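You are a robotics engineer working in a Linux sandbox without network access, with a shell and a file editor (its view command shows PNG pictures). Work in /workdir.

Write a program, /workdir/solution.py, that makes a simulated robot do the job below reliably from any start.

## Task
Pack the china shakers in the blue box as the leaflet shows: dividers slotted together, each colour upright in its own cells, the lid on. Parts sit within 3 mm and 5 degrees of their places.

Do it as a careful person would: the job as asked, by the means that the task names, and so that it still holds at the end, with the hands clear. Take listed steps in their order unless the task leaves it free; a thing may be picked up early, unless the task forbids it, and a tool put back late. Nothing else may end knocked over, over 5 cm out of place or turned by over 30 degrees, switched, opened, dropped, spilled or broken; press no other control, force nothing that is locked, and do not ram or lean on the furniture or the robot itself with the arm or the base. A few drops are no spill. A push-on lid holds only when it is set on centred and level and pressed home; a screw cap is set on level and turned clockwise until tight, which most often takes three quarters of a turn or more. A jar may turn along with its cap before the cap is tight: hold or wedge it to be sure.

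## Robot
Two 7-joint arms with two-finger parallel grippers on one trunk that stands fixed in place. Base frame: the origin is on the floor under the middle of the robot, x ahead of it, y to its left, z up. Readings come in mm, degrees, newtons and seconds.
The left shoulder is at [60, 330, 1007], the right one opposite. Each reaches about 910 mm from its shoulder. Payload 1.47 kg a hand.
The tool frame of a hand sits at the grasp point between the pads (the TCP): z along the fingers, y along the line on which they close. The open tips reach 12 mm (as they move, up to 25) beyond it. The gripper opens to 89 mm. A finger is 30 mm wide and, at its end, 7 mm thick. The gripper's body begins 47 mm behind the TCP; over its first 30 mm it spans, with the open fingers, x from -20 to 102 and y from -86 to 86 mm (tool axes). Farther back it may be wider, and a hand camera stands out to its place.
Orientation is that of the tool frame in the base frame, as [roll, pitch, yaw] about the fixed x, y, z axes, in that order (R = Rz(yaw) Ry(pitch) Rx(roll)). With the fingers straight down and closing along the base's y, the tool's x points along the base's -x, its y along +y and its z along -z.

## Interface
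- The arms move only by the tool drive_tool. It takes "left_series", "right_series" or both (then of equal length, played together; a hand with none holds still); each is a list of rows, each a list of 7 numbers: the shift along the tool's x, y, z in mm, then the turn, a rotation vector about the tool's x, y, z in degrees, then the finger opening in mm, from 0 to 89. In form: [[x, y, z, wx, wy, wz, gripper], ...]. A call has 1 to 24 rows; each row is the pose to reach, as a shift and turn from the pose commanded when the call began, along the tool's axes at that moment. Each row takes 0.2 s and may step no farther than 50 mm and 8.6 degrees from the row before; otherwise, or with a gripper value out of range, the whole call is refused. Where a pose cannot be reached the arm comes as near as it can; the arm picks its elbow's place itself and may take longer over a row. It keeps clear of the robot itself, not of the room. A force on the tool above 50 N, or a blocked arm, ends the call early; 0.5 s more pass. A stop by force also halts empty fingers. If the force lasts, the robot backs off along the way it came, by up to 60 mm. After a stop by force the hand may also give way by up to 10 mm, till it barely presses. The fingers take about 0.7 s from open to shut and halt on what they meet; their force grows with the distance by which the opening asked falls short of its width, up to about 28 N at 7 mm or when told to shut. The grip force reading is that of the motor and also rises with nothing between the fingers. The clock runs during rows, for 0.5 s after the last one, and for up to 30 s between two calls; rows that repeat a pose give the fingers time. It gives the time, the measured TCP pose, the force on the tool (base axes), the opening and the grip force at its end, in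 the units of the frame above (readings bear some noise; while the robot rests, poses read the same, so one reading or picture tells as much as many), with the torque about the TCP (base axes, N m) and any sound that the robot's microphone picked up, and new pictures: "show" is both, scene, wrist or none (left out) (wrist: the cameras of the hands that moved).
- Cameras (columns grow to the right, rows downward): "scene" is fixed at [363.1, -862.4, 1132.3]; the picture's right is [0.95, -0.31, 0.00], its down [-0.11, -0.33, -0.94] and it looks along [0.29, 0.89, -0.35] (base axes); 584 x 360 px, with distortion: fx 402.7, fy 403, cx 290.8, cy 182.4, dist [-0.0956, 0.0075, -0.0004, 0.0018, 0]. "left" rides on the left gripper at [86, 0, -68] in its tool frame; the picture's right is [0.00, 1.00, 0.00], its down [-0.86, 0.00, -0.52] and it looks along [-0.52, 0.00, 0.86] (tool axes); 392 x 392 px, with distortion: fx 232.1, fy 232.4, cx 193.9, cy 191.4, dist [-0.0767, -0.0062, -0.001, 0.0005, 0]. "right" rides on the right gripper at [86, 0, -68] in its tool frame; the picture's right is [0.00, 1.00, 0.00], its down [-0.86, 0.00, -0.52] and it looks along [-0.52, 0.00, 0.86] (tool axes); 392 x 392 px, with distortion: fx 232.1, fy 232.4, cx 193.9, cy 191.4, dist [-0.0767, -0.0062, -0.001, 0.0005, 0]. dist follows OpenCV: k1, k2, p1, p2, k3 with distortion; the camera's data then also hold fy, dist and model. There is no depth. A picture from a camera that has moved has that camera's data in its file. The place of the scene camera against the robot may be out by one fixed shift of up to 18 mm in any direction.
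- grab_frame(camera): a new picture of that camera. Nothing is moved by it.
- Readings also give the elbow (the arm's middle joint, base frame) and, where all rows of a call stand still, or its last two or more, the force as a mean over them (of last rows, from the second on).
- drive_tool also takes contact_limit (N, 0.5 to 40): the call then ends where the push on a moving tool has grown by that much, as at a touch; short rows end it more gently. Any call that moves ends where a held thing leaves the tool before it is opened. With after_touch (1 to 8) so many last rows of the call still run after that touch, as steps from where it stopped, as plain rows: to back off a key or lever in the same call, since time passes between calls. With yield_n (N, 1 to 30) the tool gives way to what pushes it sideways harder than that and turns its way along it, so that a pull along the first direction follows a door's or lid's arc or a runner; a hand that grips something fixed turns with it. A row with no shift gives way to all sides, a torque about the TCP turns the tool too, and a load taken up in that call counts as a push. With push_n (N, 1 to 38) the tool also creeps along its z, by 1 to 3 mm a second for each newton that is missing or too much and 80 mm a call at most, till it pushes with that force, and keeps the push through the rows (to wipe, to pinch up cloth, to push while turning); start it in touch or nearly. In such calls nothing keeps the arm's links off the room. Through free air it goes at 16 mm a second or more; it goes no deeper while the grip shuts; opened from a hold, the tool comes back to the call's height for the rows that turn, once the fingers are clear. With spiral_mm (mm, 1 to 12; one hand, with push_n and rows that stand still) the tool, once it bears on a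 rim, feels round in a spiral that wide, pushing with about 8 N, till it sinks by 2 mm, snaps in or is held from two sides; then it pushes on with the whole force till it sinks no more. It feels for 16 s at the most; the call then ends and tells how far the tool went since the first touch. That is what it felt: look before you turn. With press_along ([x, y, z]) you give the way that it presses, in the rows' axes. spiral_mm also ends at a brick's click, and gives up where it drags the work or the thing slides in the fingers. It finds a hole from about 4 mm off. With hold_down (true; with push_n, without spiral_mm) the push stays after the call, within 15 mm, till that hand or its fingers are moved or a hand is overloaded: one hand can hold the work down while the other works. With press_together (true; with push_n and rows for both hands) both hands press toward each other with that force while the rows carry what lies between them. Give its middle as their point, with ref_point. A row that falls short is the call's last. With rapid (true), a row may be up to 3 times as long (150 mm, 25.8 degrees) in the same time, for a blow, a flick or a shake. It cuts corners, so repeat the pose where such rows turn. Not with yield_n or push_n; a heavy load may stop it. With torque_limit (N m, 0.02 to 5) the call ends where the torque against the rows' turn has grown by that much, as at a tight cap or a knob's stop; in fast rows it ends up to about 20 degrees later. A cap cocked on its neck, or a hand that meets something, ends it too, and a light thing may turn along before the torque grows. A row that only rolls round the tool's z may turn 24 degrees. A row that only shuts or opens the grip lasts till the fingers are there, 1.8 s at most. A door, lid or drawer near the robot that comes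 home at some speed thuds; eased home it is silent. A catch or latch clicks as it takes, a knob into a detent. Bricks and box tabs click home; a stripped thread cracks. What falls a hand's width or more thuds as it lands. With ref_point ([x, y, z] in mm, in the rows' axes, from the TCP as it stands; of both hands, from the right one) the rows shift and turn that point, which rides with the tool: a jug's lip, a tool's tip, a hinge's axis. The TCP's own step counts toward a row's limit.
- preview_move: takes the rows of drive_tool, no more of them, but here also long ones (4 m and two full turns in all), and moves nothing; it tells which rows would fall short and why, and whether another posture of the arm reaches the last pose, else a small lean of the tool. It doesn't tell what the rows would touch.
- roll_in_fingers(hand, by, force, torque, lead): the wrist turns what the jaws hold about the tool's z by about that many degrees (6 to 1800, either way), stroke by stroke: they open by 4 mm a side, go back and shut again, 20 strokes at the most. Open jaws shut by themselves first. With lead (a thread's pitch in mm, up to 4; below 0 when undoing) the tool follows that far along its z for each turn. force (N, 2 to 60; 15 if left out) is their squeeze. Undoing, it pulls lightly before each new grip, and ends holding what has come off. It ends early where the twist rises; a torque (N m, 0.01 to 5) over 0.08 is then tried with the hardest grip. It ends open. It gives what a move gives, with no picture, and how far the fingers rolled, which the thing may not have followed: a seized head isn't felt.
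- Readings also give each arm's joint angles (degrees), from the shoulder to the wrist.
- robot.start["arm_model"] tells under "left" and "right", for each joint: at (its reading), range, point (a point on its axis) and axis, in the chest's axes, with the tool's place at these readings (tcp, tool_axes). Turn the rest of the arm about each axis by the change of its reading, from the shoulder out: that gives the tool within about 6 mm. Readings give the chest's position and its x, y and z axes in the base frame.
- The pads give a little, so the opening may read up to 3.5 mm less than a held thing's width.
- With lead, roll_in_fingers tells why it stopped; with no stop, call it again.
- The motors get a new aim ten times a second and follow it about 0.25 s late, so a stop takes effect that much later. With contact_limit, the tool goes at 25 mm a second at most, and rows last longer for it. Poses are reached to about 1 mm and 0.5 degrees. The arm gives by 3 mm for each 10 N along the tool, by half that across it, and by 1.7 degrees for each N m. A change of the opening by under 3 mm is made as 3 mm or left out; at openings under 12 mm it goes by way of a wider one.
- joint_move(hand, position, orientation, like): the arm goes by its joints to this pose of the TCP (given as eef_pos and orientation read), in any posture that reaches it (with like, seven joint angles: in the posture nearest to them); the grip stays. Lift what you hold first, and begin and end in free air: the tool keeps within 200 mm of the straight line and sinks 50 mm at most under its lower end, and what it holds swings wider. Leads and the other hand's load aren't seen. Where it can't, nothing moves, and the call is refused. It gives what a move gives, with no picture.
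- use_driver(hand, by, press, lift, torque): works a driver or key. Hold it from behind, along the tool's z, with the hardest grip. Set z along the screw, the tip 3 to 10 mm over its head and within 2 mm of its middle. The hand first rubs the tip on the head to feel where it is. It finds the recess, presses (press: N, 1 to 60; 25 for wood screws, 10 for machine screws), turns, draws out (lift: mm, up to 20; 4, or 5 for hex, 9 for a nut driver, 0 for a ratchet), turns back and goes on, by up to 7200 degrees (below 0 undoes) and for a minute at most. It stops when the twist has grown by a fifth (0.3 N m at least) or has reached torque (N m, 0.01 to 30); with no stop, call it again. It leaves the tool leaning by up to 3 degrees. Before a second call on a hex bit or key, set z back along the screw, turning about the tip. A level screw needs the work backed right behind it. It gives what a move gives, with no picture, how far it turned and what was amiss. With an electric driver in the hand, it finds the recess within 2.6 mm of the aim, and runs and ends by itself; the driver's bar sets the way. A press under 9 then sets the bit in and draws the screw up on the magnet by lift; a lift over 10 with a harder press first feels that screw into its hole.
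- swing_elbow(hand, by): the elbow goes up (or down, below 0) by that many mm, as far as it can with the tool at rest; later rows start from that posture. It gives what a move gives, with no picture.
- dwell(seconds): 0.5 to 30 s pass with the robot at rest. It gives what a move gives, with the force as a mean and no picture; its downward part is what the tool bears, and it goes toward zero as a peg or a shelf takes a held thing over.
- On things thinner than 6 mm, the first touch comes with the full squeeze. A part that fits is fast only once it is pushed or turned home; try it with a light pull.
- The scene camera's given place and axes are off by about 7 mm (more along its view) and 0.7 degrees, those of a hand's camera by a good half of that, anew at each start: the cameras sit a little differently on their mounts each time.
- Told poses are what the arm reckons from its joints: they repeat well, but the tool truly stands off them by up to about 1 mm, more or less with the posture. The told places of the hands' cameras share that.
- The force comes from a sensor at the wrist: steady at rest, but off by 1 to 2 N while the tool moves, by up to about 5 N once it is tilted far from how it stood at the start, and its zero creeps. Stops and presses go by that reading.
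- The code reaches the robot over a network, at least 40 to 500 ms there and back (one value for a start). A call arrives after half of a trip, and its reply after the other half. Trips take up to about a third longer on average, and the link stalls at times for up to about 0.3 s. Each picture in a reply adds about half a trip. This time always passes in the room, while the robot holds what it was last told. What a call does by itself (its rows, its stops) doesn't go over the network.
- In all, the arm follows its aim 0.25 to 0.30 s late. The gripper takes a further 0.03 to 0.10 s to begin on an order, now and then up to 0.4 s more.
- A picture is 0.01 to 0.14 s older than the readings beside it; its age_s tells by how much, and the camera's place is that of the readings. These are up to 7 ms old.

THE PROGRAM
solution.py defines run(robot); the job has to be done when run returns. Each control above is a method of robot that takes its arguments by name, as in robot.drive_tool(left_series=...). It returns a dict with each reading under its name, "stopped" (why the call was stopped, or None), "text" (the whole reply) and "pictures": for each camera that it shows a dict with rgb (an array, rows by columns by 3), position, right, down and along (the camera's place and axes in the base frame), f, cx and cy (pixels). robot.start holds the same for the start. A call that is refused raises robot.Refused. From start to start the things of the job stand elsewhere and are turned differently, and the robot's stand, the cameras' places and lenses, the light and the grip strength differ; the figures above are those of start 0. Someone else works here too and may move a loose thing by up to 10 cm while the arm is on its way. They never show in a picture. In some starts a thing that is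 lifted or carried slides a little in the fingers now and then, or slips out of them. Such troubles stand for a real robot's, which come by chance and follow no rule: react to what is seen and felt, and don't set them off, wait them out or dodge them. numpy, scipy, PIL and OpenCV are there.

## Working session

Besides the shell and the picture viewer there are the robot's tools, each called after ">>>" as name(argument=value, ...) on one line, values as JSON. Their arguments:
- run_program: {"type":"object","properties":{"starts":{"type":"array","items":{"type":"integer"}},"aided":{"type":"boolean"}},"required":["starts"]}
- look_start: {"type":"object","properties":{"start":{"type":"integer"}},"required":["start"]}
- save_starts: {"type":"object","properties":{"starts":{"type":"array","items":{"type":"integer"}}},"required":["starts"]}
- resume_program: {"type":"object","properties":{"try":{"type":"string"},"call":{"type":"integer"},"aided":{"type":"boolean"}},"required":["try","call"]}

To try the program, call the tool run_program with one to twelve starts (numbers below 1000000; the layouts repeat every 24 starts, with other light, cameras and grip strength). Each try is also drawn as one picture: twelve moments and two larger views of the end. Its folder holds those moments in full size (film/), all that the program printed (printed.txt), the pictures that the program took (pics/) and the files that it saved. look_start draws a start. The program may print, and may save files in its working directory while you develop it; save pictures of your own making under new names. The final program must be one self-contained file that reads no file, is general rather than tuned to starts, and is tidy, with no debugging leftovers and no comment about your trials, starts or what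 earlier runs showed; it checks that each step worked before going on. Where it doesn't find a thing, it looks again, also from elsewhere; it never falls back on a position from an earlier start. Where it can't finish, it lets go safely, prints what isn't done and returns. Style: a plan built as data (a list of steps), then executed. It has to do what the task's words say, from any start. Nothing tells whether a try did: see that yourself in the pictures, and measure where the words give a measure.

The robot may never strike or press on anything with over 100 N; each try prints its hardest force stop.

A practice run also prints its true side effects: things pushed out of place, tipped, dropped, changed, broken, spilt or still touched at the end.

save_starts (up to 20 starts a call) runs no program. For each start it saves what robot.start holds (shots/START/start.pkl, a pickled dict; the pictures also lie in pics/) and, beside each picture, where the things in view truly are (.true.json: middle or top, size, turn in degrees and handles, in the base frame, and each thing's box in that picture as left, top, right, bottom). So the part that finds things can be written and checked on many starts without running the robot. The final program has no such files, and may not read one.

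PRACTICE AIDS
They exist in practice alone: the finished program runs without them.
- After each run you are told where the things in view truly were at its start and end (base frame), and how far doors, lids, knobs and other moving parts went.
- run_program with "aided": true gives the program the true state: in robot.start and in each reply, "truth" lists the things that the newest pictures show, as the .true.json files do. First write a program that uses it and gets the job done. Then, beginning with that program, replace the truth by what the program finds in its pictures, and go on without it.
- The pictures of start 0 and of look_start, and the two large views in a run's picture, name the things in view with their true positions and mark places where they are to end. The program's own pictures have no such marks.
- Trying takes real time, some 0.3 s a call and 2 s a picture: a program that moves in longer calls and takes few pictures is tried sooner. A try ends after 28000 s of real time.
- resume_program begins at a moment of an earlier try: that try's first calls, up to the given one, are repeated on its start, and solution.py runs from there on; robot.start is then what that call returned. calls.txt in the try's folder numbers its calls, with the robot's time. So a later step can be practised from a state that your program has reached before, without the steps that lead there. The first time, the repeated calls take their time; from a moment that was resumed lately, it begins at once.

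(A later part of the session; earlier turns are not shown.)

View /workdir/v/g0.png

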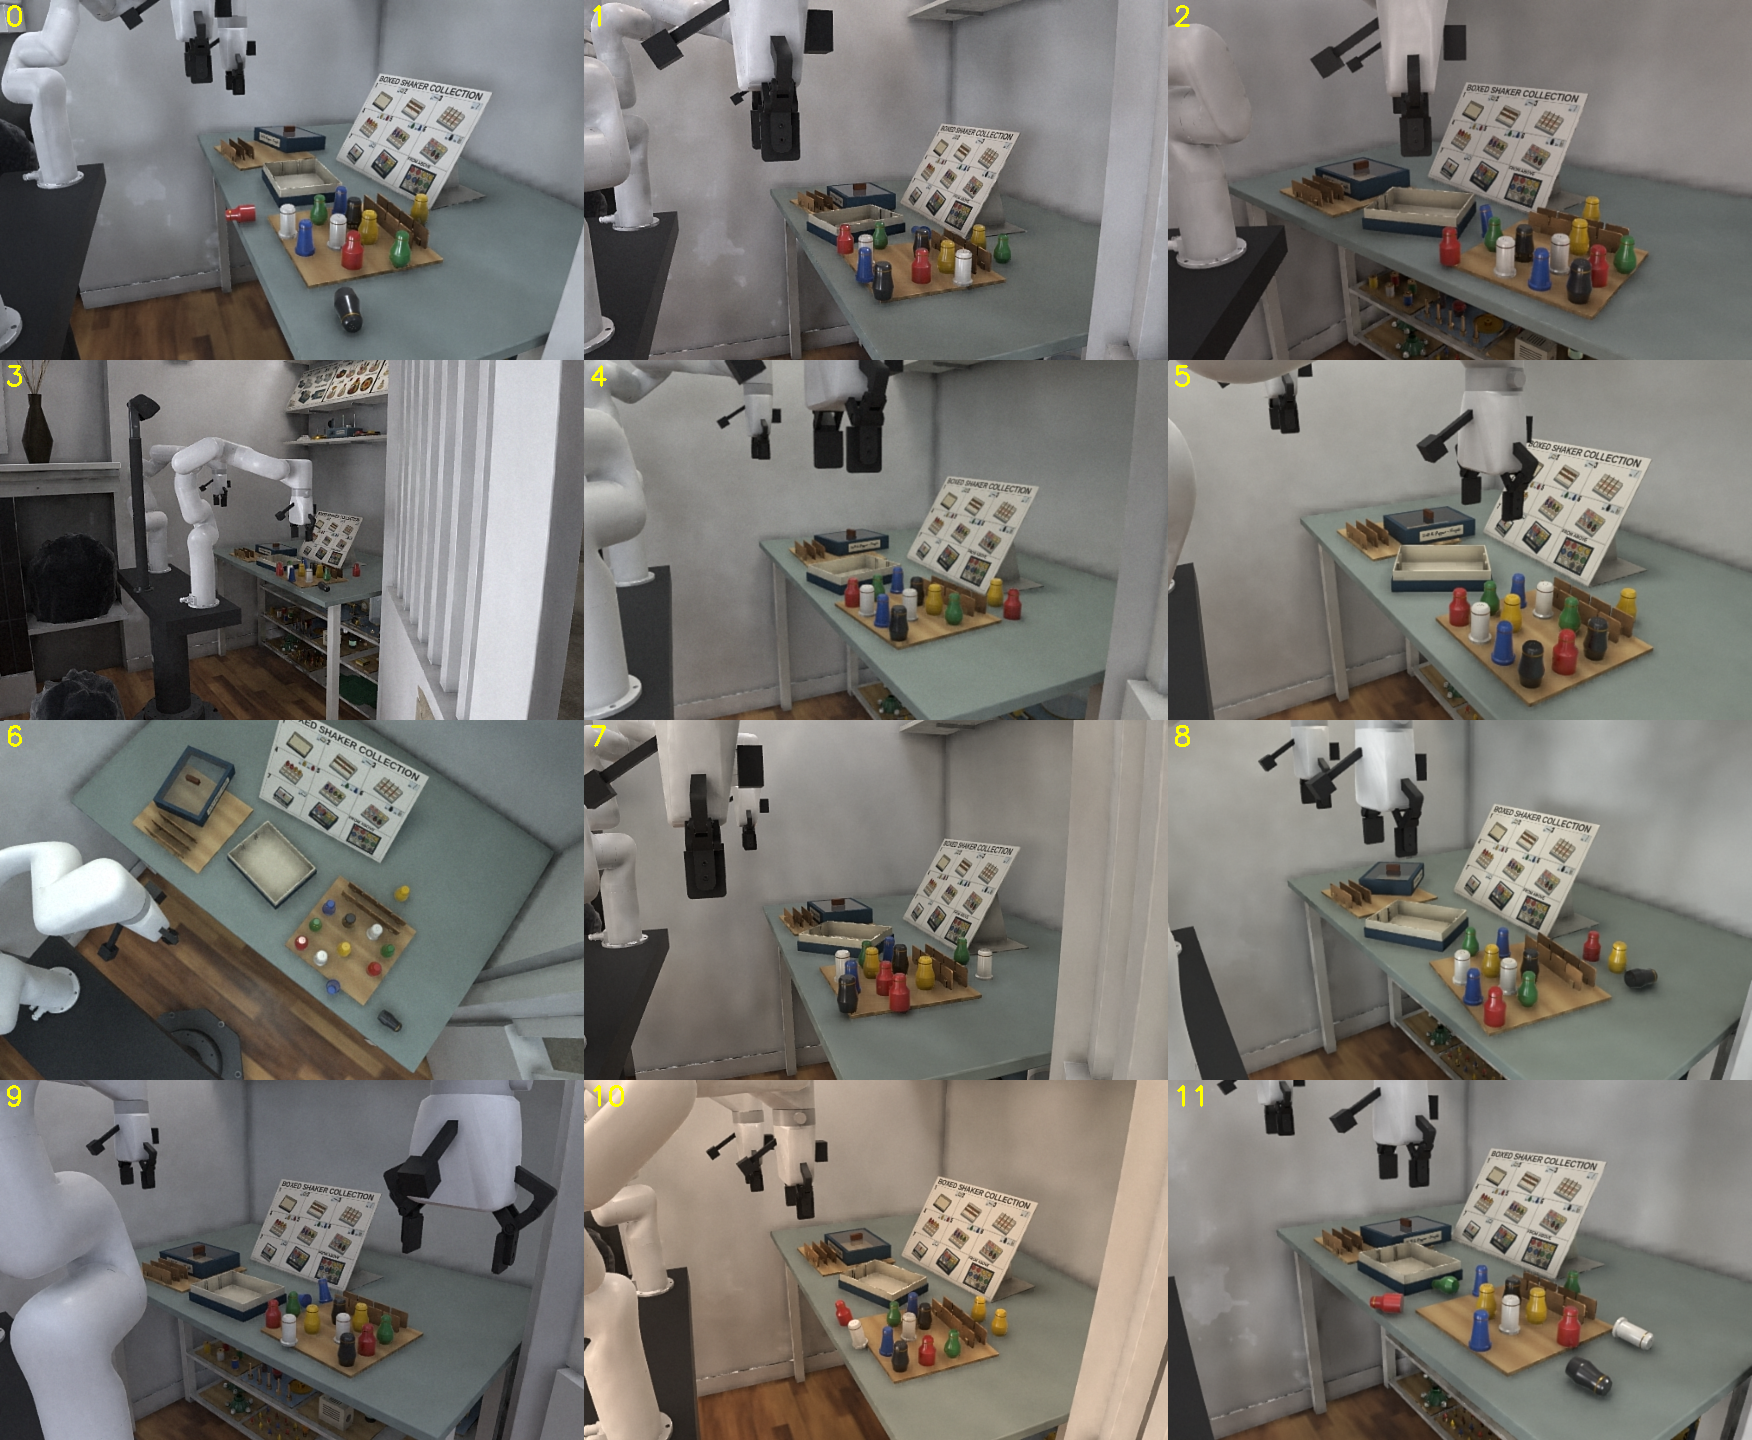

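View /workdir/v/g1.png

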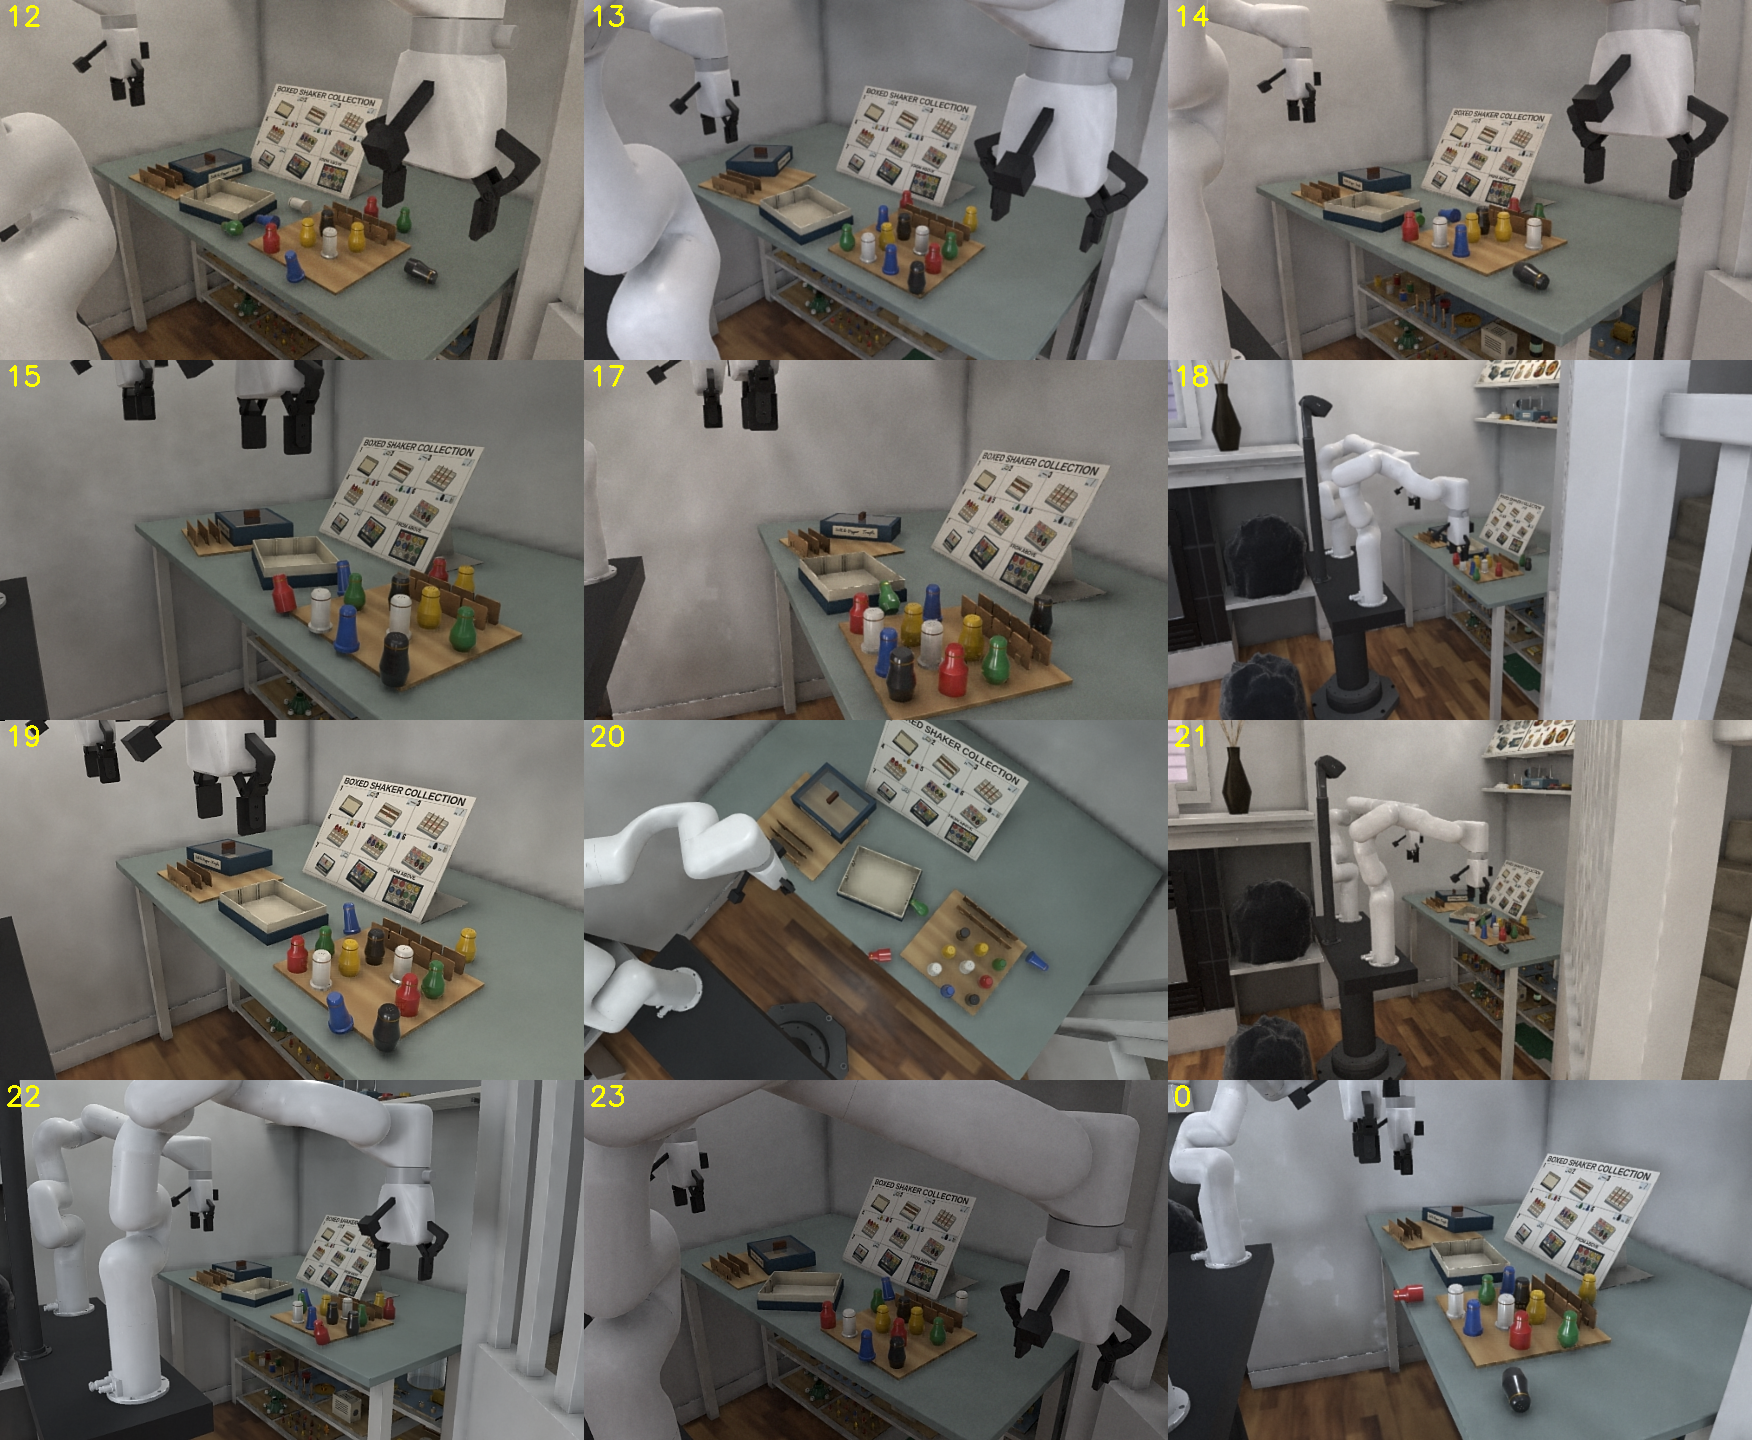

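```bash
cd /workdir; mkdir -p dev; cat > dev/xlib.py <<'E'
import numpy as np, pickle, time, cv2
from scipy.spatial.transform import Rotation as Rot
def rpy(v): return Rot.from_euler('xyz', v, degrees=True).as_matrix()
def Rz(a): return Rot.from_euler('z', a, degrees=True).as_matrix()
def Ry(a): return Rot.from_euler('y', a, degrees=True).as_matrix()
def Rx(a): return Rot.from_euler('x', a, degrees=True).as_matrix()
DOWN=np.diag([-1.,1,-1])
def tool(yaw=0,pitch=0): return Rz(yaw)@Ry(pitch)@DOWN
CAMP=np.array([86,0,-68.]); CAMA=np.array([-0.5178,0,0.8555])
class X:
    def __init__(s,robot):
        s.r=robot; s.last=robot.start; s.g={h:robot.start[h+'_finger_gap'] for h in('left','right')}; s.log=[]
        s.cmd={h:s.pose(h) for h in ('left','right')}
    def pose(s,h): return np.array(s.last[h+'_eef_pos']),rpy(s.last[h+'_orientation'])
    def go(s,h,p,R=None,g=None,step=45,hold=1,**kw):
        p=np.array(p,float)
        if R is None: R=s.cmd[h][1]
        if g is not None: s.g[h]=g
        while True:
            p0,R0=s.cmd[h]
            d=R0.T@(p-p0); w=Rot.from_matrix(R0.T@R).as_rotvec(degrees=True)
            n=int(max(1,np.ceil(np.linalg.norm(d)/step),np.ceil(np.linalg.norm(w)/8)))
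            m=min(n,24-hold)
            rows=[list(d*(i/n))+list(w*(i/n))+[min(89,s.g[h])] for i in list(range(1,m+1))+[m]*hold]
            t=time.time()
            s.last=s.r.drive_tool(**{h+'_series':[[float(x) for x in r] for r in rows]},**kw)
            s.cmd[h]=(p0+R0@d*m/n,R0@Rot.from_rotvec(w*m/n,degrees=True).as_matrix())
            pm,Rm=s.pose(h)
            print(h,'t',s.last['t'],'err',np.round(pm-s.cmd[h][0],1),round(Rot.from_matrix(Rm@s.cmd[h][1].T).magnitude()*57.3,2),'stop',s.last['stopped'],'F',s.last[h+'_ft_force'],'gap',s.last[h+'_finger_gap'],'J',s.last[h+'_joint angles'],'real %.1f'%(time.time()-t))
            if s.last['stopped'] or np.linalg.norm(pm-s.cmd[h][0])>8:
                print(s.last['text']); s.cmd[h]=(pm,Rm); return s.last
            if m==n: return s.last
    def aim(s,h,pt,dist,yaw,pitch,**kw):
        R=tool(yaw,pitch); return s.go(h,np.array(pt)-R@(CAMP+dist*CAMA),R,**kw)
    def snap(s,h,name):
        r=s.r.grab_frame(camera=h)
        s.log.append((name,h,r,s.last))
        pickle.dump(s.log,open('log.pkl','wb'))
        return r
E
cat > dev/x1.py <<'E'
def run(robot):
    x=X(robot)
    h='left'
    x.go('right',[380,-400,1050])
    x.aim(h,[685,63,760],300,0,0); r=x.snap(h,'box'); print(r.keys()); print(r['text'])
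    x.aim(h,[685,63,760],200,0,20); x.snap(h,'box')
    x.aim(h,[660,63,760],200,0,0); x.snap(h,'box')
    x.aim(h,[690,-20,770],180,-60,0); x.snap(h,'boxend')
    x.aim(h,[690,150,770],180,60,0); x.snap(h,'boxend')
    x.go(h,[690,100,950],tool(0,0))
    x.aim(h,[930,80,850],330,0,-15); x.snap(h,'leaf')
    x.aim(h,[920,80,830],220,0,-15); x.snap(h,'leaf')
    x.aim(h,[880,0,780],160,0,-15); x.snap(h,'leaf')
    x.aim(h,[880,100,780],160,0,-15); x.snap(h,'leaf')
    x.go(h,[690,100,980],tool(0,0))
    x.aim(h,[554,385,768],190,8,-10); x.snap(h,'short')
    x.aim(h,[584,385,768],200,8,25); x.snap(h,'short')
    x.go(h,[650,400,950],tool(0,0))
    x.aim(h,[750,450,790],260,8,0); x.snap(h,'lid')
    x.aim(h,[750,450,790],260,70,0); x.snap(h,'lid')
    x.go(h,[500,400,1000],tool(0,0))
    h='right'
    x.aim(h,[660,-220,770],330,0,15); x.snap(h,'shak')
    x.aim(h,[770,-220,770],200,0,0); x.snap(h,'long')
    x.aim(h,[770,-220,770],200,0,25); x.snap(h,'long')
E
cat dev/xlib.py dev/x1.py > solution.py
```

```text
(no output)
```

>>> run_program(starts=[0], aided=true)

```text
start 0: the program ran to its end; ended at 40 s after 37 calls; force stops 0; side effects: none; picture: runs/004_start0/film.png
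truly, at the start (base frame, mm): blue shaker box middle [685.0, 63.0, 763.0], turned 86.0 degrees; long divider middle [770.0, -221.0, 768.0], turned -91.0 degrees; long divider middle [803.0, -222.0, 768.0], turned -91.0 degrees; short divider middle [554.0, 385.0, 768.0], turned -82.0 degrees; short divider middle [584.0, 389.0, 768.0], turned -82.0 degrees; short divider middle [614.0, 393.0, 768.0], turned -82.0 degrees; red china shaker middle [647.0, -318.0, 779.0], turned -91.0 degrees; red china shaker middle [499.0, -78.0, 759.0], turned 84.0 degrees; yellow china shaker middle [712.0, -253.0, 779.0], turned -91.0 degrees; yellow china shaker middle [868.0, -199.0, 771.0], turned -88.0 degrees; blue china shaker middle [584.0, -250.0, 779.0], turned -91.0 degrees; blue china shaker middle [715.0, -121.0, 779.0], turned -91.0 degrees; green china shaker middle [652.0, -150.0, 779.0], turned 161.0 degrees; green china shaker middle [726.0, -344.0, 779.0], turned -169.0 degrees; white china shaker middle [574.0, -180.0, 779.0], turned 158.0 degrees; white china shaker middle [648.0, -252.0, 779.0], turned -91.0 degrees
truly, at the end (base frame, mm): blue shaker box middle [685.0, 63.0, 763.0], turned 86.0 degrees; long divider middle [770.0, -221.0, 768.0], turned -91.0 degrees; long divider middle [803.0, -222.0, 768.0], turned -91.0 degrees; short divider middle [554.0, 385.0, 768.0], turned -82.0 degrees; short divider middle [584.0, 389.0, 768.0], turned -82.0 degrees; short divider middle [614.0, 393.0, 768.0], turned -82.0 degrees; red china shaker middle [647.0, -318.0, 779.0], turned -91.0 degrees; red china shaker middle [499.0, -78.0, 759.0], turned 84.0 degrees; yellow china shaker middle [712.0, -253.0, 779.0], turned -91.0 degrees; yellow china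 shaker middle [868.0, -199.0, 771.0], turned -88.0 degrees; blue china shaker middle [584.0, -250.0, 779.0], turned -91.0 degrees; blue china shaker middle [715.0, -121.0, 779.0], turned -91.0 degrees; green china shaker middle [652.0, -150.0, 779.0], turned 161.0 degrees; green china shaker middle [726.0, -344.0, 779.0], turned -169.0 degrees; white china shaker middle [574.0, -180.0, 779.0], turned 158.0 degrees; white china shaker middle [648.0, -252.0, 779.0], turned -91.0 degrees
154.0]
right_elbow: [-11.1, -540.2, 1206.1]
left joints allow a turn about the tool's z of: [30.0, -310.0]
chest position: [-0.0, 0.0, 1007.0]
chest axes: [[1.0, 0.0, 0.0], [0.0, 1.0, 0.0], [0.0, 0.0, 1.0]]
left t 20.8 err [-0.1 -0.2  0.2] 0.28 stop None F [0.1, 0.0, -0.3] gap 88.9 J [174.7, -68.3, -90.0, 43.6, -74.7, 105.4, -139.4] real 0.7
left t 23.3 err [-1.4 -0.1  0.8] 0.35 stop None F [0.1, -0.1, 0.0] gap 88.9 J [94.5, -82.4, -78.9, 129.1, -85.0, 87.8, -127.1] real 1.8
left t 25.4 err [-1.2 -0.1  1.7] 0.27 stop None F [-0.4, -0.4, -0.3] gap 88.9 J [137.4, -76.0, -91.9, 62.9, -63.6, 116.3, -147.6] real 1.3
left t 27.3 err [-1.4 -0.1  1.7] 0.17 stop None F [0.0, -0.4, -0.2] gap 88.9 J [123.8, -71.1, -81.0, 81.5, -72.4, 101.3, -151.4] real 1.2
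left t 28.6 err [-1.2  0.5  0.6] 0.58 stop None F [-0.1, 0.0, 0.0] gap 88.9 J [134.3, -71.1, -87.1, 60.9, -74.9, 101.9, -154.5] real 0.9
left t 31.3 err [-1.5  0.3  1.5] 0.76 stop None F [0.0, 0.0, -0.2] gap 88.9 J [146.8, -69.7, -93.8, 47.3, -72.8, 101.2, -94.5] real 1.6
left t 34.1 err [-1.5 -1.4  1.1] 0.37 stop None F [0.1, -0.4, -0.1] gap 88.9 J [99.5, -74.0, -62.8, 111.9, -64.1, 107.8, -140.3] real 1.6
right t 36.8 err [0.4 0.4 0.5] 0.36 stop None F [0.0, -0.3, -0.3] gap 88.9 J [162.2, -52.1, -117.1, 52.2, -37.8, 108.4, -151.2] real 1.9
right t 38.9 err [-0.2 -0.3 -0.1] 0.3 stop None F [-0.1, 0.1, 0.0] gap 88.9 J [168.9, -67.7, -122.0, 43.3, -51.6, 86.7, -155.6] real 1.4
right t 40.2 err [-42.5   0.2   1.1] 23.4 stop None F [0.4, -0.2, 0.4] gap 88.9 J [174.5, -71.0, -123.4, 32.5, -51.5, 91.1, -158.9] real 0.7
t: 40.2
left_eef_pos: [498.6, 399.3, 1001.4]
left_orientation: [179.8, 0.0, -179.6]
left_ft_force: [0.0, -0.1, -0.1]
left_wrist_torque: [0.02, 0.0, 0.0]
left_finger_gap: 88.9
left_grasp_force: 0.1
left_joint angles: [99.6, -73.9, -62.8, 111.8, -64.0, 107.8, -140.3]
left_elbow: [152.0, 592.9, 1112.0]
right_eef_pos: [755.2, -219.8, 872.0]
right_orientation: [180.0, -1.6, -179.9]
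right_ft_force: [0.4, -0.2, 0.4]
right_wrist_torque: [0.05, 0.05, 0.0]
right_finger_gap: 88.9
right_grasp_force: 0.0
right_joint angles: [174.5, -71.0, -123.4, 32.5, -51.5, 91.1, -158.9]
right_elbow: [349.0, -313.9, 1075.0]
right hand out of reach, approached as far as the arm can: row 1 (row 1: joint 1 at its end (1 is at the shoulder); short by 9.0 mm and 5.0 degrees)
right joints allow a turn about the tool's z of: [330.0, -10.0]
chest position: [-0.0, 0.0, 1007.0]
chest axes: [[1.0, 0.0, 0.0], [0.0, 1.0, 0.0], [0.0, 0.0, 1.0]]
```

```bash
cd /workdir; ls runs/004_start0 runs/004_start0/pics runs/004_start0/film; head -c 5000 runs/004_start0/printed.txt; cat > v.py <<'E'
import sys,pickle,cv2,numpy as np
def sheet(ims,out,cols=2,sc=2.0):
    ims=[cv2.resize(i,None,fx=sc,fy=sc,interpolation=cv2.INTER_CUBIC) if sc!=1 else i for i in ims]
    while len(ims)%cols: ims.append(ims[0]*0)
    cv2.imwrite(out,np.vstack([np.hstack(ims[i:i+cols]) for i in range(0,len(ims),cols)]))
if __name__=='__main__':
    L=pickle.load(open(sys.argv[1]+'/log.pkl','rb'))
    ims=[]
    for i in map(int,sys.argv[4:]):
        n,h,r,l=L[i]; ims.append(np.ascontiguousarray(r['pictures'][h]['rgb'][::-1,::-1,::-1]))
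    sheet(ims,'v/a.png',int(sys.argv[2]),float(sys.argv[3]))
E
python3 v.py runs/004_start0 2 2.2 5 6 7 8
```

```text
runs/004_start0:
calls.txt
film
film.png
log.pkl
pics
printed.txt
solution.py

runs/004_start0/film:
00_0s.png
01_6s.png
02_6s.png
03_12s.png
04_18s.png
05_23s.png
06_23s.png
07_29s.png
08_34s.png
09_40s.png
10_40s.png
11_40s.png

runs/004_start0/pics:
000_left.json
000_left.png
000_right.json
000_right.png
000_scene.json
000_scene.png
003_left.json
003_left.png
006_left.json
006_left.png
008_left.json
008_left.png
010_left.json
010_left.png
013_left.json
013_left.png
016_left.json
016_left.png
018_left.json
018_left.png
021_left.json
021_left.png
023_left.json
023_left.png
026_left.json
026_left.png
029_left.json
029_left.png
033_left.json
033_left.png
035_left.json
035_left.png
039_right.json
039_right.png
041_right.json
041_right.png
044_right.json
044_right.png
right t 1.8 err [-0.2 -0.5  0.4] 0.0 stop None F [0.2, 0.0, 0.0] gap 88.9 J [61.4, -54.6, -46.8, 127.8, -36.6, 94.8, -154.0] real 1.2
left t 3.7 err [-0.2 -0.3 -0.3] 0.1 stop None F [0.1, 0.0, -0.1] gap 88.9 J [164.4, -48.4, -113.2, 76.7, -43.9, 82.3, -131.1] real 1.2
dict_keys(['stopped', 'text', 'taken', 'truth', 'pictures'])
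taken
left t 5.5 err [-51.6   0.7  49.3] 11.6 stop None F [-0.3, -0.1, 0.2] gap 88.9 J [175.7, -73.1, -92.6, 48.0, -69.6, 105.3, -134.3] real 1.2
t: 5.5
left_eef_pos: [652.2, 63.7, 912.2]
left_orientation: [179.9, -8.4, 179.9]
left_ft_force: [-0.3, -0.1, 0.2]
left_wrist_torque: [0.01, -0.05, -0.02]
left_finger_gap: 88.9
left_grasp_force: 0.0
left_joint angles: [175.7, -73.1, -92.6, 48.0, -69.6, 105.3, -134.3]
left_elbow: [344.2, 299.1, 1090.0]
left hand out of reach, approached as far as the arm can: row 2 (row 2: joint 1 at its end (1 is at the shoulder); short by 31.0 mm and 5.0 degrees)
right_eef_pos: [380.1, -400.2, 1050.5]
right_orientation: [-180.0, 0.1, 180.0]
right_ft_force: [0.0, -0.2, -0.2]
right_wrist_torque: [0.03, 0.0, 0.0]
right_finger_gap: 88.9
right_grasp_force: 0.0
right_joint angles: [61.4, -54.5, -46.8, 127.8, -36.6, 94.8, -154.0]
right_elbow: [-11.1, -539.9, 1205.9]
left joints allow a turn about the tool's z of: [40.0, -310.0]
chest position: [-0.0, 0.0, 1007.0]
chest axes: [[1.0, 0.0, 0.0], [0.0, 1.0, 0.0], [0.0, 0.0, 1.0]]
left t 7.0 err [-0.2 -0.3  0. ] 0.37 stop None F [0.2, -0.2, -0.2] gap 88.9 J [162.2, -75.0, -92.7, 74.0, -75.1, 91.6, -123.7] real 0.9
left t 8.9 err [-18.8  32.1   4.2] 25.4 stop None F [0.0, -0.4, -0.3] gap 88.9 J [175.5, -79.1, -90.9, 56.2, -80.2, 95.0, -162.6] real 1.2
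t: 8.9
left_eef_pos: [667.6, 18.3, 860.2]
left_orientation: [-179.7, 0.3, 145.4]
left_ft_force: [0.0, -0.4, -0.3]
left_wrist_torque: [0.06, 0.0, 0.0]
left_finger_gap: 88.9
left_grasp_force: 0.2
left_joint angles: [175.5, -79.1, -90.9, 56.2, -80.2, 95.0, -162.6]
left_elbow: [350.8, 299.8, 1062.1]
left hand out of reach, approached as far as the arm can: row 5 (row 5: joint 1 at its end (1 is at the shoulder); short by 5.0 mm and 3.0 degrees)
right_eef_pos: [380.0, -400.3, 1050.4]
right_orientation: [-180.0, 0.1, 180.0]
right_ft_force: [0.0, -0.2, -0.2]
right_wrist_torque: [0.03, -0.01, 0.0]
right_finger_gap: 88.9
right_grasp_force: 0.1
right_joint angles: [61.4, -54.5, -46.8, 127.8, -36.6, 94.8, -154.0]
right_elbow: [-11.1, -539.9, 1205.9]
left joints allow a turn about the tool's z of: [10.0, -330.0]
chest position: [-0.0, 0.0, 1007.0]
chest axes: [[1.0, 0.0, 0.0], [0.0, 1.0, 0.0], [0.0, 0.0, 1.0]]
left t 12.4 err [-0.3  0.5  0. ] 0.45 stop None F [0.0, -0.1, -0.1] gap 88.9 J [156.6, -76.6, -92.8, 70.2, -76.9, 91.8, -73.3] real 2.1
left t 15.1 err [-1.1 -0.7  0.2] 0.24 stop None F [0.2, -0.1, -0.2] gap 88.9 J [170.7, -70.7, -89.6, 50.9, -75.2, 102.3, -136.9] real 1.9
left t 16.2 err [-84.1  16.3 -68.3] 11.7 stop None F [-0.1, -0.2, -0.1] gap 88.9 J [175.1, -69.7, -91.0, 43.7, -77.2, 101.5, -140.0] real 0.7
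t: 16.2
left_eef_pos: [708.4, 96.3, 966.7]
left_orientation: [179.9, 3.3, 179.9]
left_ft_force: [-0.1, -0.2, -0.1]
left_wrist_torque: [0.03, -0.02, 0.01]
left_finger_gap: 88.9
left_grasp_force: 0.0
left_joint angles: [175.1, -69.7, -91.0, 43.7, -77.2, 101.5, -140.0]
left_elbow: [339.0, 300.9, 1108.1]
left hand out of reach, approached as far as the arm can: row 1 (row 1: joint 1 at its end (1 is at the shoulder); short by 19.0 mm and 2.0 degrees)
right_eef_pos: [380.1, -400.1, 1050.4]
right_orientation: [-180.0, 0.1, 180.0]
right_ft_force: [-0.2, -0.1, -0.1]
right_wrist_torque: [0.02, -0.03, 0.0]
right_finger_gap: 88.9
right_grasp_force: 0.0
right_joint angles: [61.4, -54.5, -46.8, 127.8, -36.6, 94.8, -154.0]
right_elbow: [-11.1, -538.9, 1206.1]
left joints allow a turn about the tool's z of: [30.0, -310.0]
chest position: [-0.0, 0.0, 1007.0]
chest axes: [[1.0, 0.0, 0.0], [0.0, 1.0, 0.0], [0.0, 0.0, 1.0]]
left t 17.2 err [-150.2   16.6   26.7] 11.2 stop None F [0.0, -0.2, -0.2] gap 88.9 J [175.1, -69.8, -91.1, 43.7, -77.5, 100.8, -140.2] real 0.7
t: 17.2
left_eef_pos: [711.7, 96.6, 965.6]
left_orientation: [-179.9, 3.8, 179.9]
left_ft_force: [0.0, -0.2, -0.2]
left_wrist_torque: [0.03, -0.01, 0.01]
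left_finger_gap: 88.9
left_grasp_force: 0.1
left_joint angles: [175.1, -69.8, -91.1, 43.7, -77.5, 100.8, -140.2]
left_elbow: [339.2, 301.2, 1106.9]
left hand out of reach, approached as far as the arm can: row 1 (row 1: joint 1 at its end (1 is at the shoulder); short by 36.0 mm and 2.0 degrees)
right_eef_pos: [380.1, -400.2, 1050.5]
right_orientation: [-180.0, 0.1, 180.0]
right_ft_force: [0.0, -0.2, -0.2]
right_wrist_torque: [0.04, 0.0, 0.0]
right_finger_gap: 88.9
right_grasp_force: 0.1
right_joint angles: [61.4, -54.5, -46.8, 127.8, -36.6, 94.8, -154.0]
right_elbow: [-10.9, -540.1, 1206.2]
left joints allow a turn about the tool's z of: [30.0, -310.0]
chest position: [-0.0, 0.0, 1007.0]
chest axes: [[1.0, 0.0, 0.0], [0.0, 1.0, 0.0], [0.0, 0.0, 1.0]]
left t 18.3 err [-152.    
```

View /workdir/v/a.png

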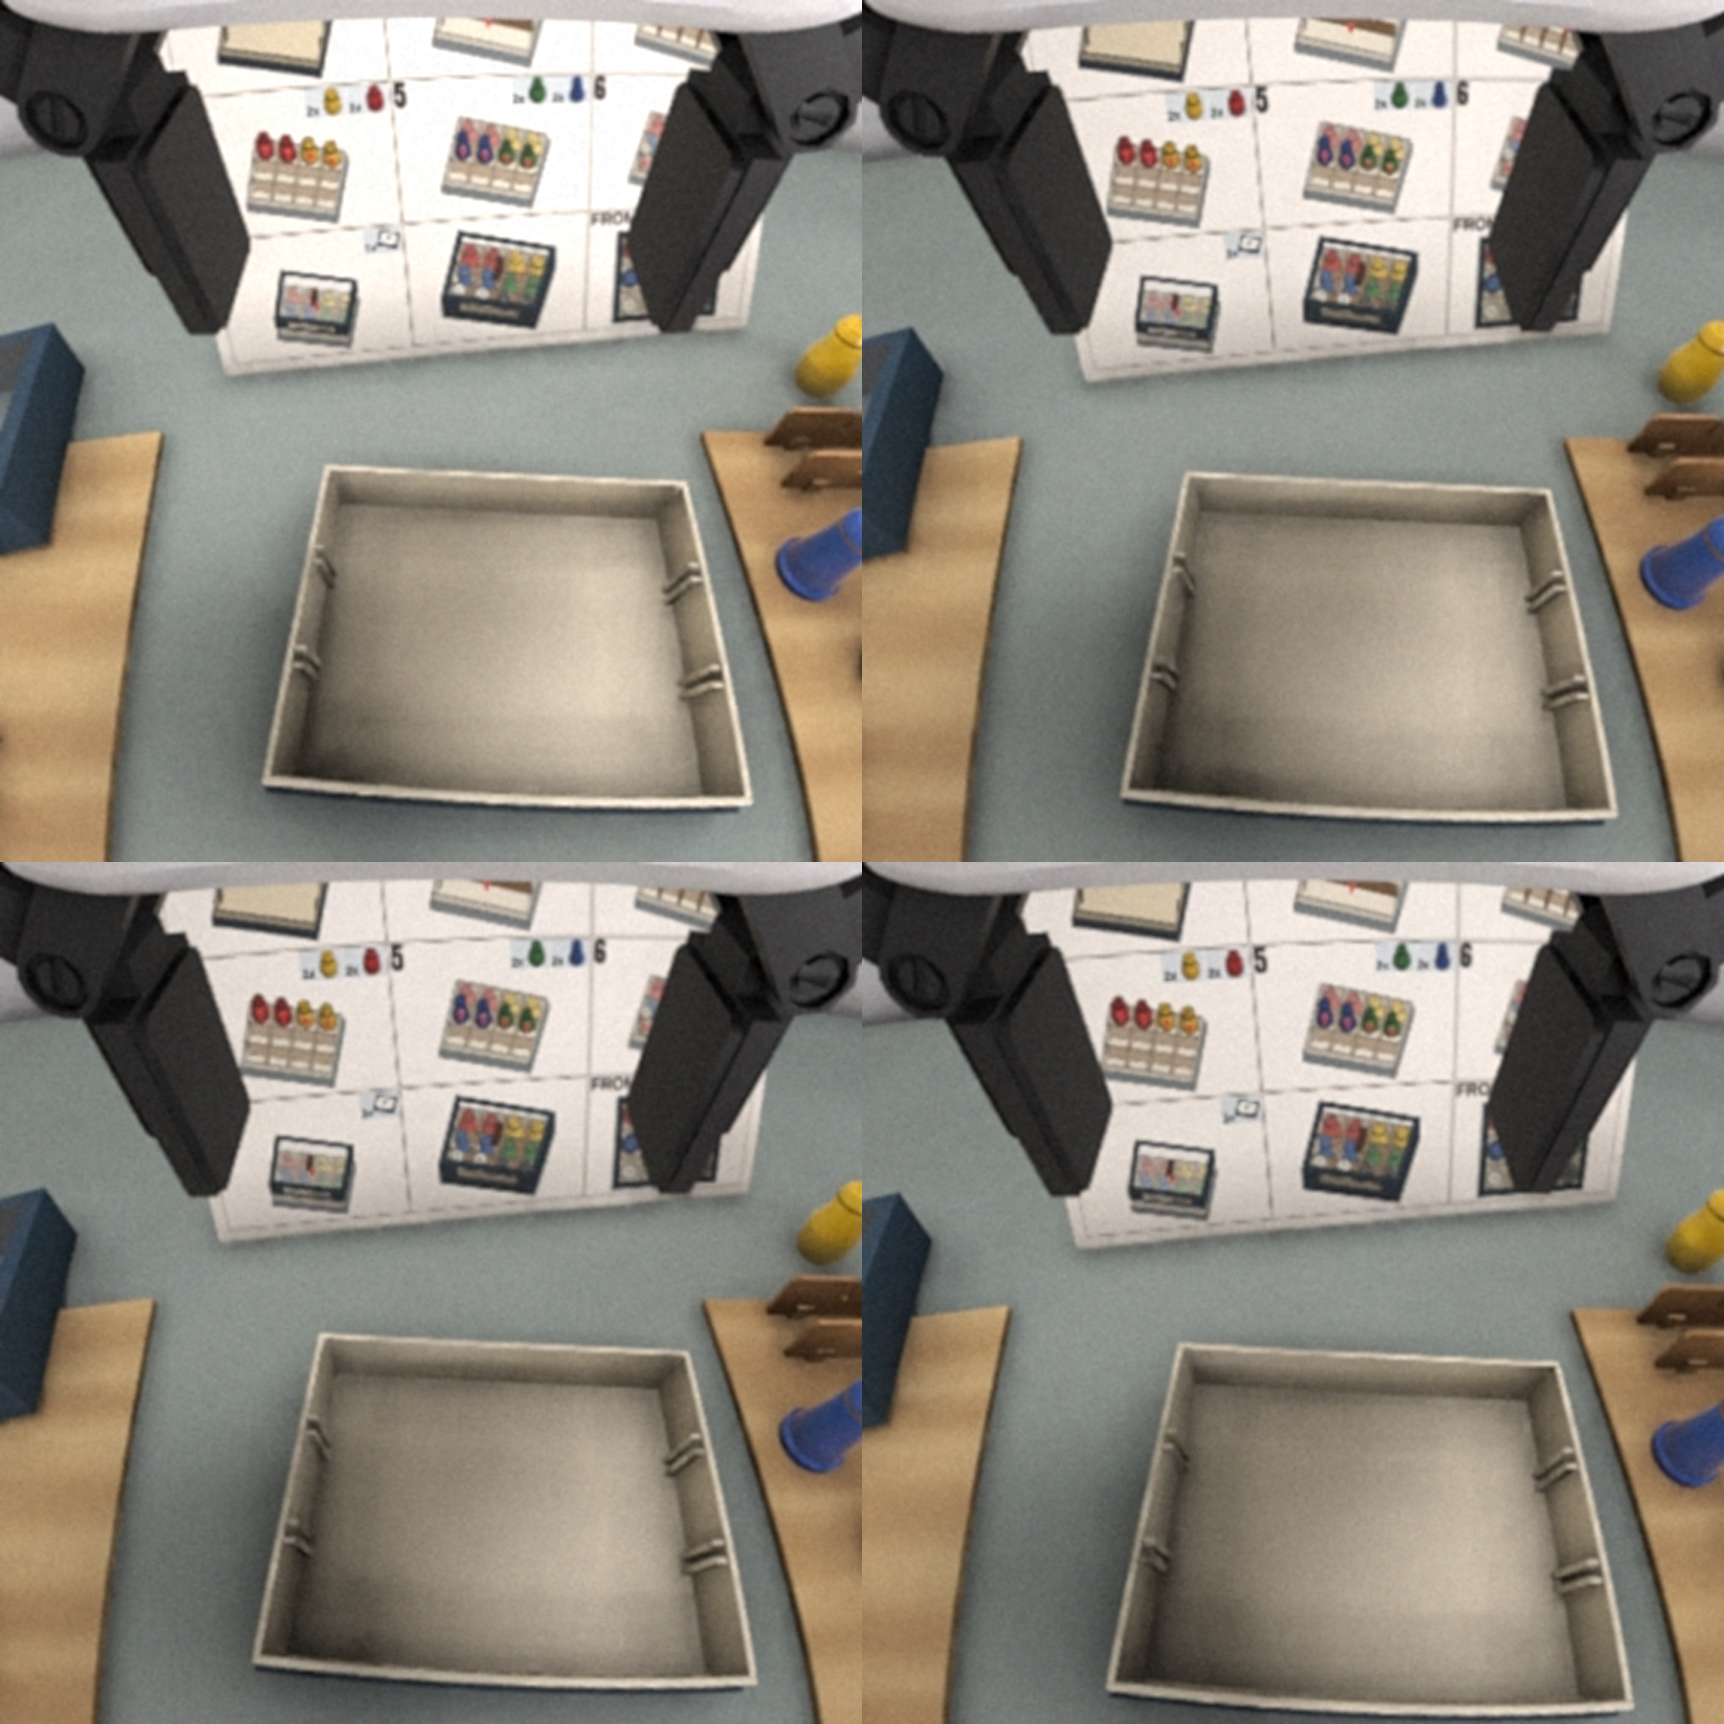

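```bash
cd /workdir; cat > t.py <<'E'
import pickle,numpy as np,os
from scipy.spatial.transform import Rotation as Rot
np.set_printoptions(precision=1,suppress=True,linewidth=200)
def fk(m,q):
    R=np.eye(3);t=np.zeros(3);pts=[];ax=[]
    for p,a,q0,qi in zip(m['point'],m['axis'],m['at'],q):
        p=np.array(p);a=np.array(a)/np.linalg.norm(a)
        pts.append(R@p+t);ax.append(R@a)
        r=Rot.from_rotvec(a*(qi-q0),degrees=True).as_matrix()
        t=t+R@(p-r@p);R=R@r
    return R@np.array(m['tcp'])+t,R@np.array(m['tool_axes']).T,np.array(pts),np.array(ax)
for s in range(24):
    if s==16: continue
    st=pickle.load(open(f'shots/{s}/start.pkl','rb'))
    print(s,np.round(st['left_joint angles']),np.round(st['right_joint angles']),st['left_orientation'],st['right_orientation'])
    if s<2:
      for h in('left','right'):
        p,R,pts,ax=fk(st['arm_model'][h],[0]*7); print(h,p,R.tolist().__class__,np.round(R,2).tolist(),pts.round(1).tolist(),ax.round(2).tolist())
E
python3 t.py; python3 v.py runs/004_start0 3 1.6 9 10 11 12 13 14
```

```text
0 [ 124.  -33.  -93.  104.  -34.   77. -141.] [  81.  -30.  -47.  118.  -22.   84. -139.] [-180.0, 0.0, 180.0] [-180.0, 0.1, 180.0]
left [-41.  329.9 882.3] <class 'list'> [[-1.0, 0.0, 0.0], [-0.0, -1.0, -0.0], [0.0, -0.0, 1.0]] [[60.0, 330.0, 0.0], [60.0, 330.0, 0.0], [60.0, 330.0, 293.0], [112.5, 330.0, 293.0], [35.0, 329.9, 635.5], [35.0, 329.9, 635.5], [-41.0, 329.9, 732.5]] [[0.0, 0.0, -1.0], [-0.0, 1.0, 0.0], [-0.0, 0.0, -1.0], [-0.0, 1.0, 0.0], [0.0, 0.0, -1.0], [-0.0, 1.0, 0.0], [-0.0, 0.0, -1.0]]
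right [ -41.  -330.1  882.4] <class 'list'> [[-1.0, -0.0, 0.0], [0.0, -1.0, -0.0], [0.0, -0.0, 1.0]] [[60.0, -330.0, 0.0], [60.0, -330.0, 0.0], [60.0, -330.0, 293.0], [112.5, -329.9, 293.0], [35.1, -329.9, 635.5], [35.1, -329.9, 635.5], [-40.9, -330.0, 732.6]] [[0.0, 0.0, 1.0], [0.0, 1.0, 0.0], [0.0, 0.0, 1.0], [-0.0, 1.0, 0.0], [0.0, -0.0, 1.0], [0.0, 1.0, 0.0], [0.0, -0.0, 1.0]]
1 [  42.   -9.  -14.  119.   -2.   69. -151.] [-53. -16.   8. 119.   2.  76. 134.] [-180.0, 0.0, -179.9] [-179.9, -0.1, -179.8]
left [-41.  330.  882.3] <class 'list'> [[-1.0, 0.0, -0.0], [-0.0, -1.0, 0.0], [-0.0, 0.0, 1.0]] [[60.0, 330.0, 0.0], [60.0, 330.0, 0.0], [60.0, 330.0, 293.0], [112.5, 330.0, 293.0], [35.0, 330.0, 635.5], [35.0, 330.0, 635.5], [-41.0, 330.0, 732.5]] [[0.0, 0.0, -1.0], [0.0, 1.0, 0.0], [0.0, 0.0, -1.0], [-0.0, 1.0, -0.0], [0.0, -0.0, -1.0], [-0.0, 1.0, -0.0], [0.0, -0.0, -1.0]]
right [ -41.  -330.1  882.5] <class 'list'> [[-1.0, 0.0, 0.0], [-0.0, -1.0, -0.0], [0.0, -0.0, 1.0]] [[60.0, -330.0, 0.0], [60.0, -330.0, 0.0], [60.0, -330.0, 293.1], [112.5, -330.0, 293.0], [34.9, -330.0, 635.6], [34.9, -330.0, 635.6], [-41.1, -330.0, 732.7]] [[0.0, 0.0, 1.0], [-0.0, 1.0, 0.0], [0.0, -0.0, 1.0], [0.0, 1.0, 0.0], [0.0, 0.0, 1.0], [-0.0, 1.0, 0.0], [0.0, -0.0, 1.0]]
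2 [-70. -21.  43. 127.  15.  69. 146.] [  36.   13.    8.   93.   -2.   74. -136.] [-180.0, 0.0, -180.0] [-180.0, 0.0, -179.9]
3 [  61.  -31.  -24.  122.  -12.   87. -139.] [-37. -15.  -5. 122.  -1.  73. 138.] [-180.0, 0.0, -180.0] [-180.0, 0.0, -179.9]
4 [  63.  -24.  -34.  117.  -14.   83. -147.] [-37. -15.  -5. 113.  -1.  82. 139.] [179.9, 0.0, -180.0] [-179.8, 0.0, -179.9]
5 [  61.  -26.  -23.  121.  -10.   84. -138.] [ -57.   39.   89.  102.  -40.   80. -140.] [-180.0, 0.0, -180.0] [179.9, 0.0, -179.9]
6 [  54.  -20.  -16.  118.   -5.   81. -140.] [-53. -15.   8. 117.   2.  78. 135.] [180.0, -0.1, -179.9] [-180.0, 0.0, -180.0]
7 [  39.  -17.  -15.  125.   -4.   71. -154.] [-54. -15.   8. 122.   2.  73. 134.] [180.0, 0.0, -179.9] [180.0, 0.0, 180.0]
8 [  40.  -14.  -14.  114.   -3.   80. -153.] [  77.  -37.  -44.  124.  -25.   85. -139.] [-180.0, 0.0, 180.0] [180.0, -0.1, -179.9]
9 [  39.  -16.  -14.  115.   -4.   80. -154.] [-53. -15.   8. 113.   2.  82. 134.] [-179.9, 0.1, -179.8] [-180.0, 0.0, -180.0]
10 [  61.  -23.  -22.  120.   -8.   81. -139.] [  81.  -34.  -45.  116.  -23.   90. -139.] [-180.0, 0.0, 179.9] [180.0, 0.0, -179.9]
11 [  77.  -39.  -43.  121.  -25.   90. -139.] [  17.    1.   10.  107.   -0.   72. -153.] [180.0, -0.1, 180.0] [180.0, 0.0, 180.0]
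12 [  38.  -21.  -15.  120.   -6.   80. -156.] [-48. -16.   9. 116.   2.  80. 140.] [179.9, -0.1, -180.0] [180.0, 0.0, 180.0]
13 [  80.  -23.  -55.  124.  -20.   70. -146.] [-40. -15.  -2. 113.  -0.  82. 138.] [-180.0, 0.0, -179.9] [180.0, 0.0, -180.0]
14 [  78.  -22.  -61.  120.  -20.   72. -155.] [-29.   8. -13. 103.   2.  69. 137.] [180.0, 0.1, 179.9] [-180.0, 0.0, -180.0]
15 [  35.  -29.  -16.  125.   -8.   83. -159.] [  83.  -17.  -50.  115.  -14.   76. -142.] [180.0, 0.0, -179.9] [-179.9, 0.0, -179.9]
17 [  61.  -24.  -23.  120.   -9.   83. -138.] [  81.  -30.  -46.  116.  -21.   86. -140.] [180.0, 0.0, 180.0] [180.0, 0.0, 180.0]
18 [  40.  -13.  -14.  122.   -3.   71. -153.] [-18. -16. -26. 126.  -8.  69. 139.] [-180.0, 0.0, -179.9] [180.0, -0.1, -179.9]
19 [  62.  -28.  -24.  122.  -11.   84. -138.] [  78.  -35.  -45.  121.  -24.   86. -139.] [-180.0, -0.1, -180.0] [180.0, 0.0, 180.0]
20 [  86.  -32.  -64.  124.  -30.   74. -145.] [-25.   8. -19.  97.   2.  76. 136.] [-180.0, 0.1, -179.8] [180.0, 0.0, -180.0]
21 [  61.  -26.  -23.  120.  -10.   84. -139.] [-19. -16. -21. 119.  -6.  77. 142.] [-179.9, -0.1, -179.8] [179.9, -0.1, -179.9]
22 [  40.  -11.  -13.  121.   -3.   69. -152.] [-39.   8.  -4. 101.   0.  72. 138.] [180.0, 0.0, 180.0] [-180.0, 0.0, 180.0]
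23 [  37.  -24.  -17.  129.   -7.   74. -156.] [-39.   8.  -4. 104.   1.  68. 137.] [-180.0, 0.0, -180.0] [179.9, 0.0, -179.9]
```

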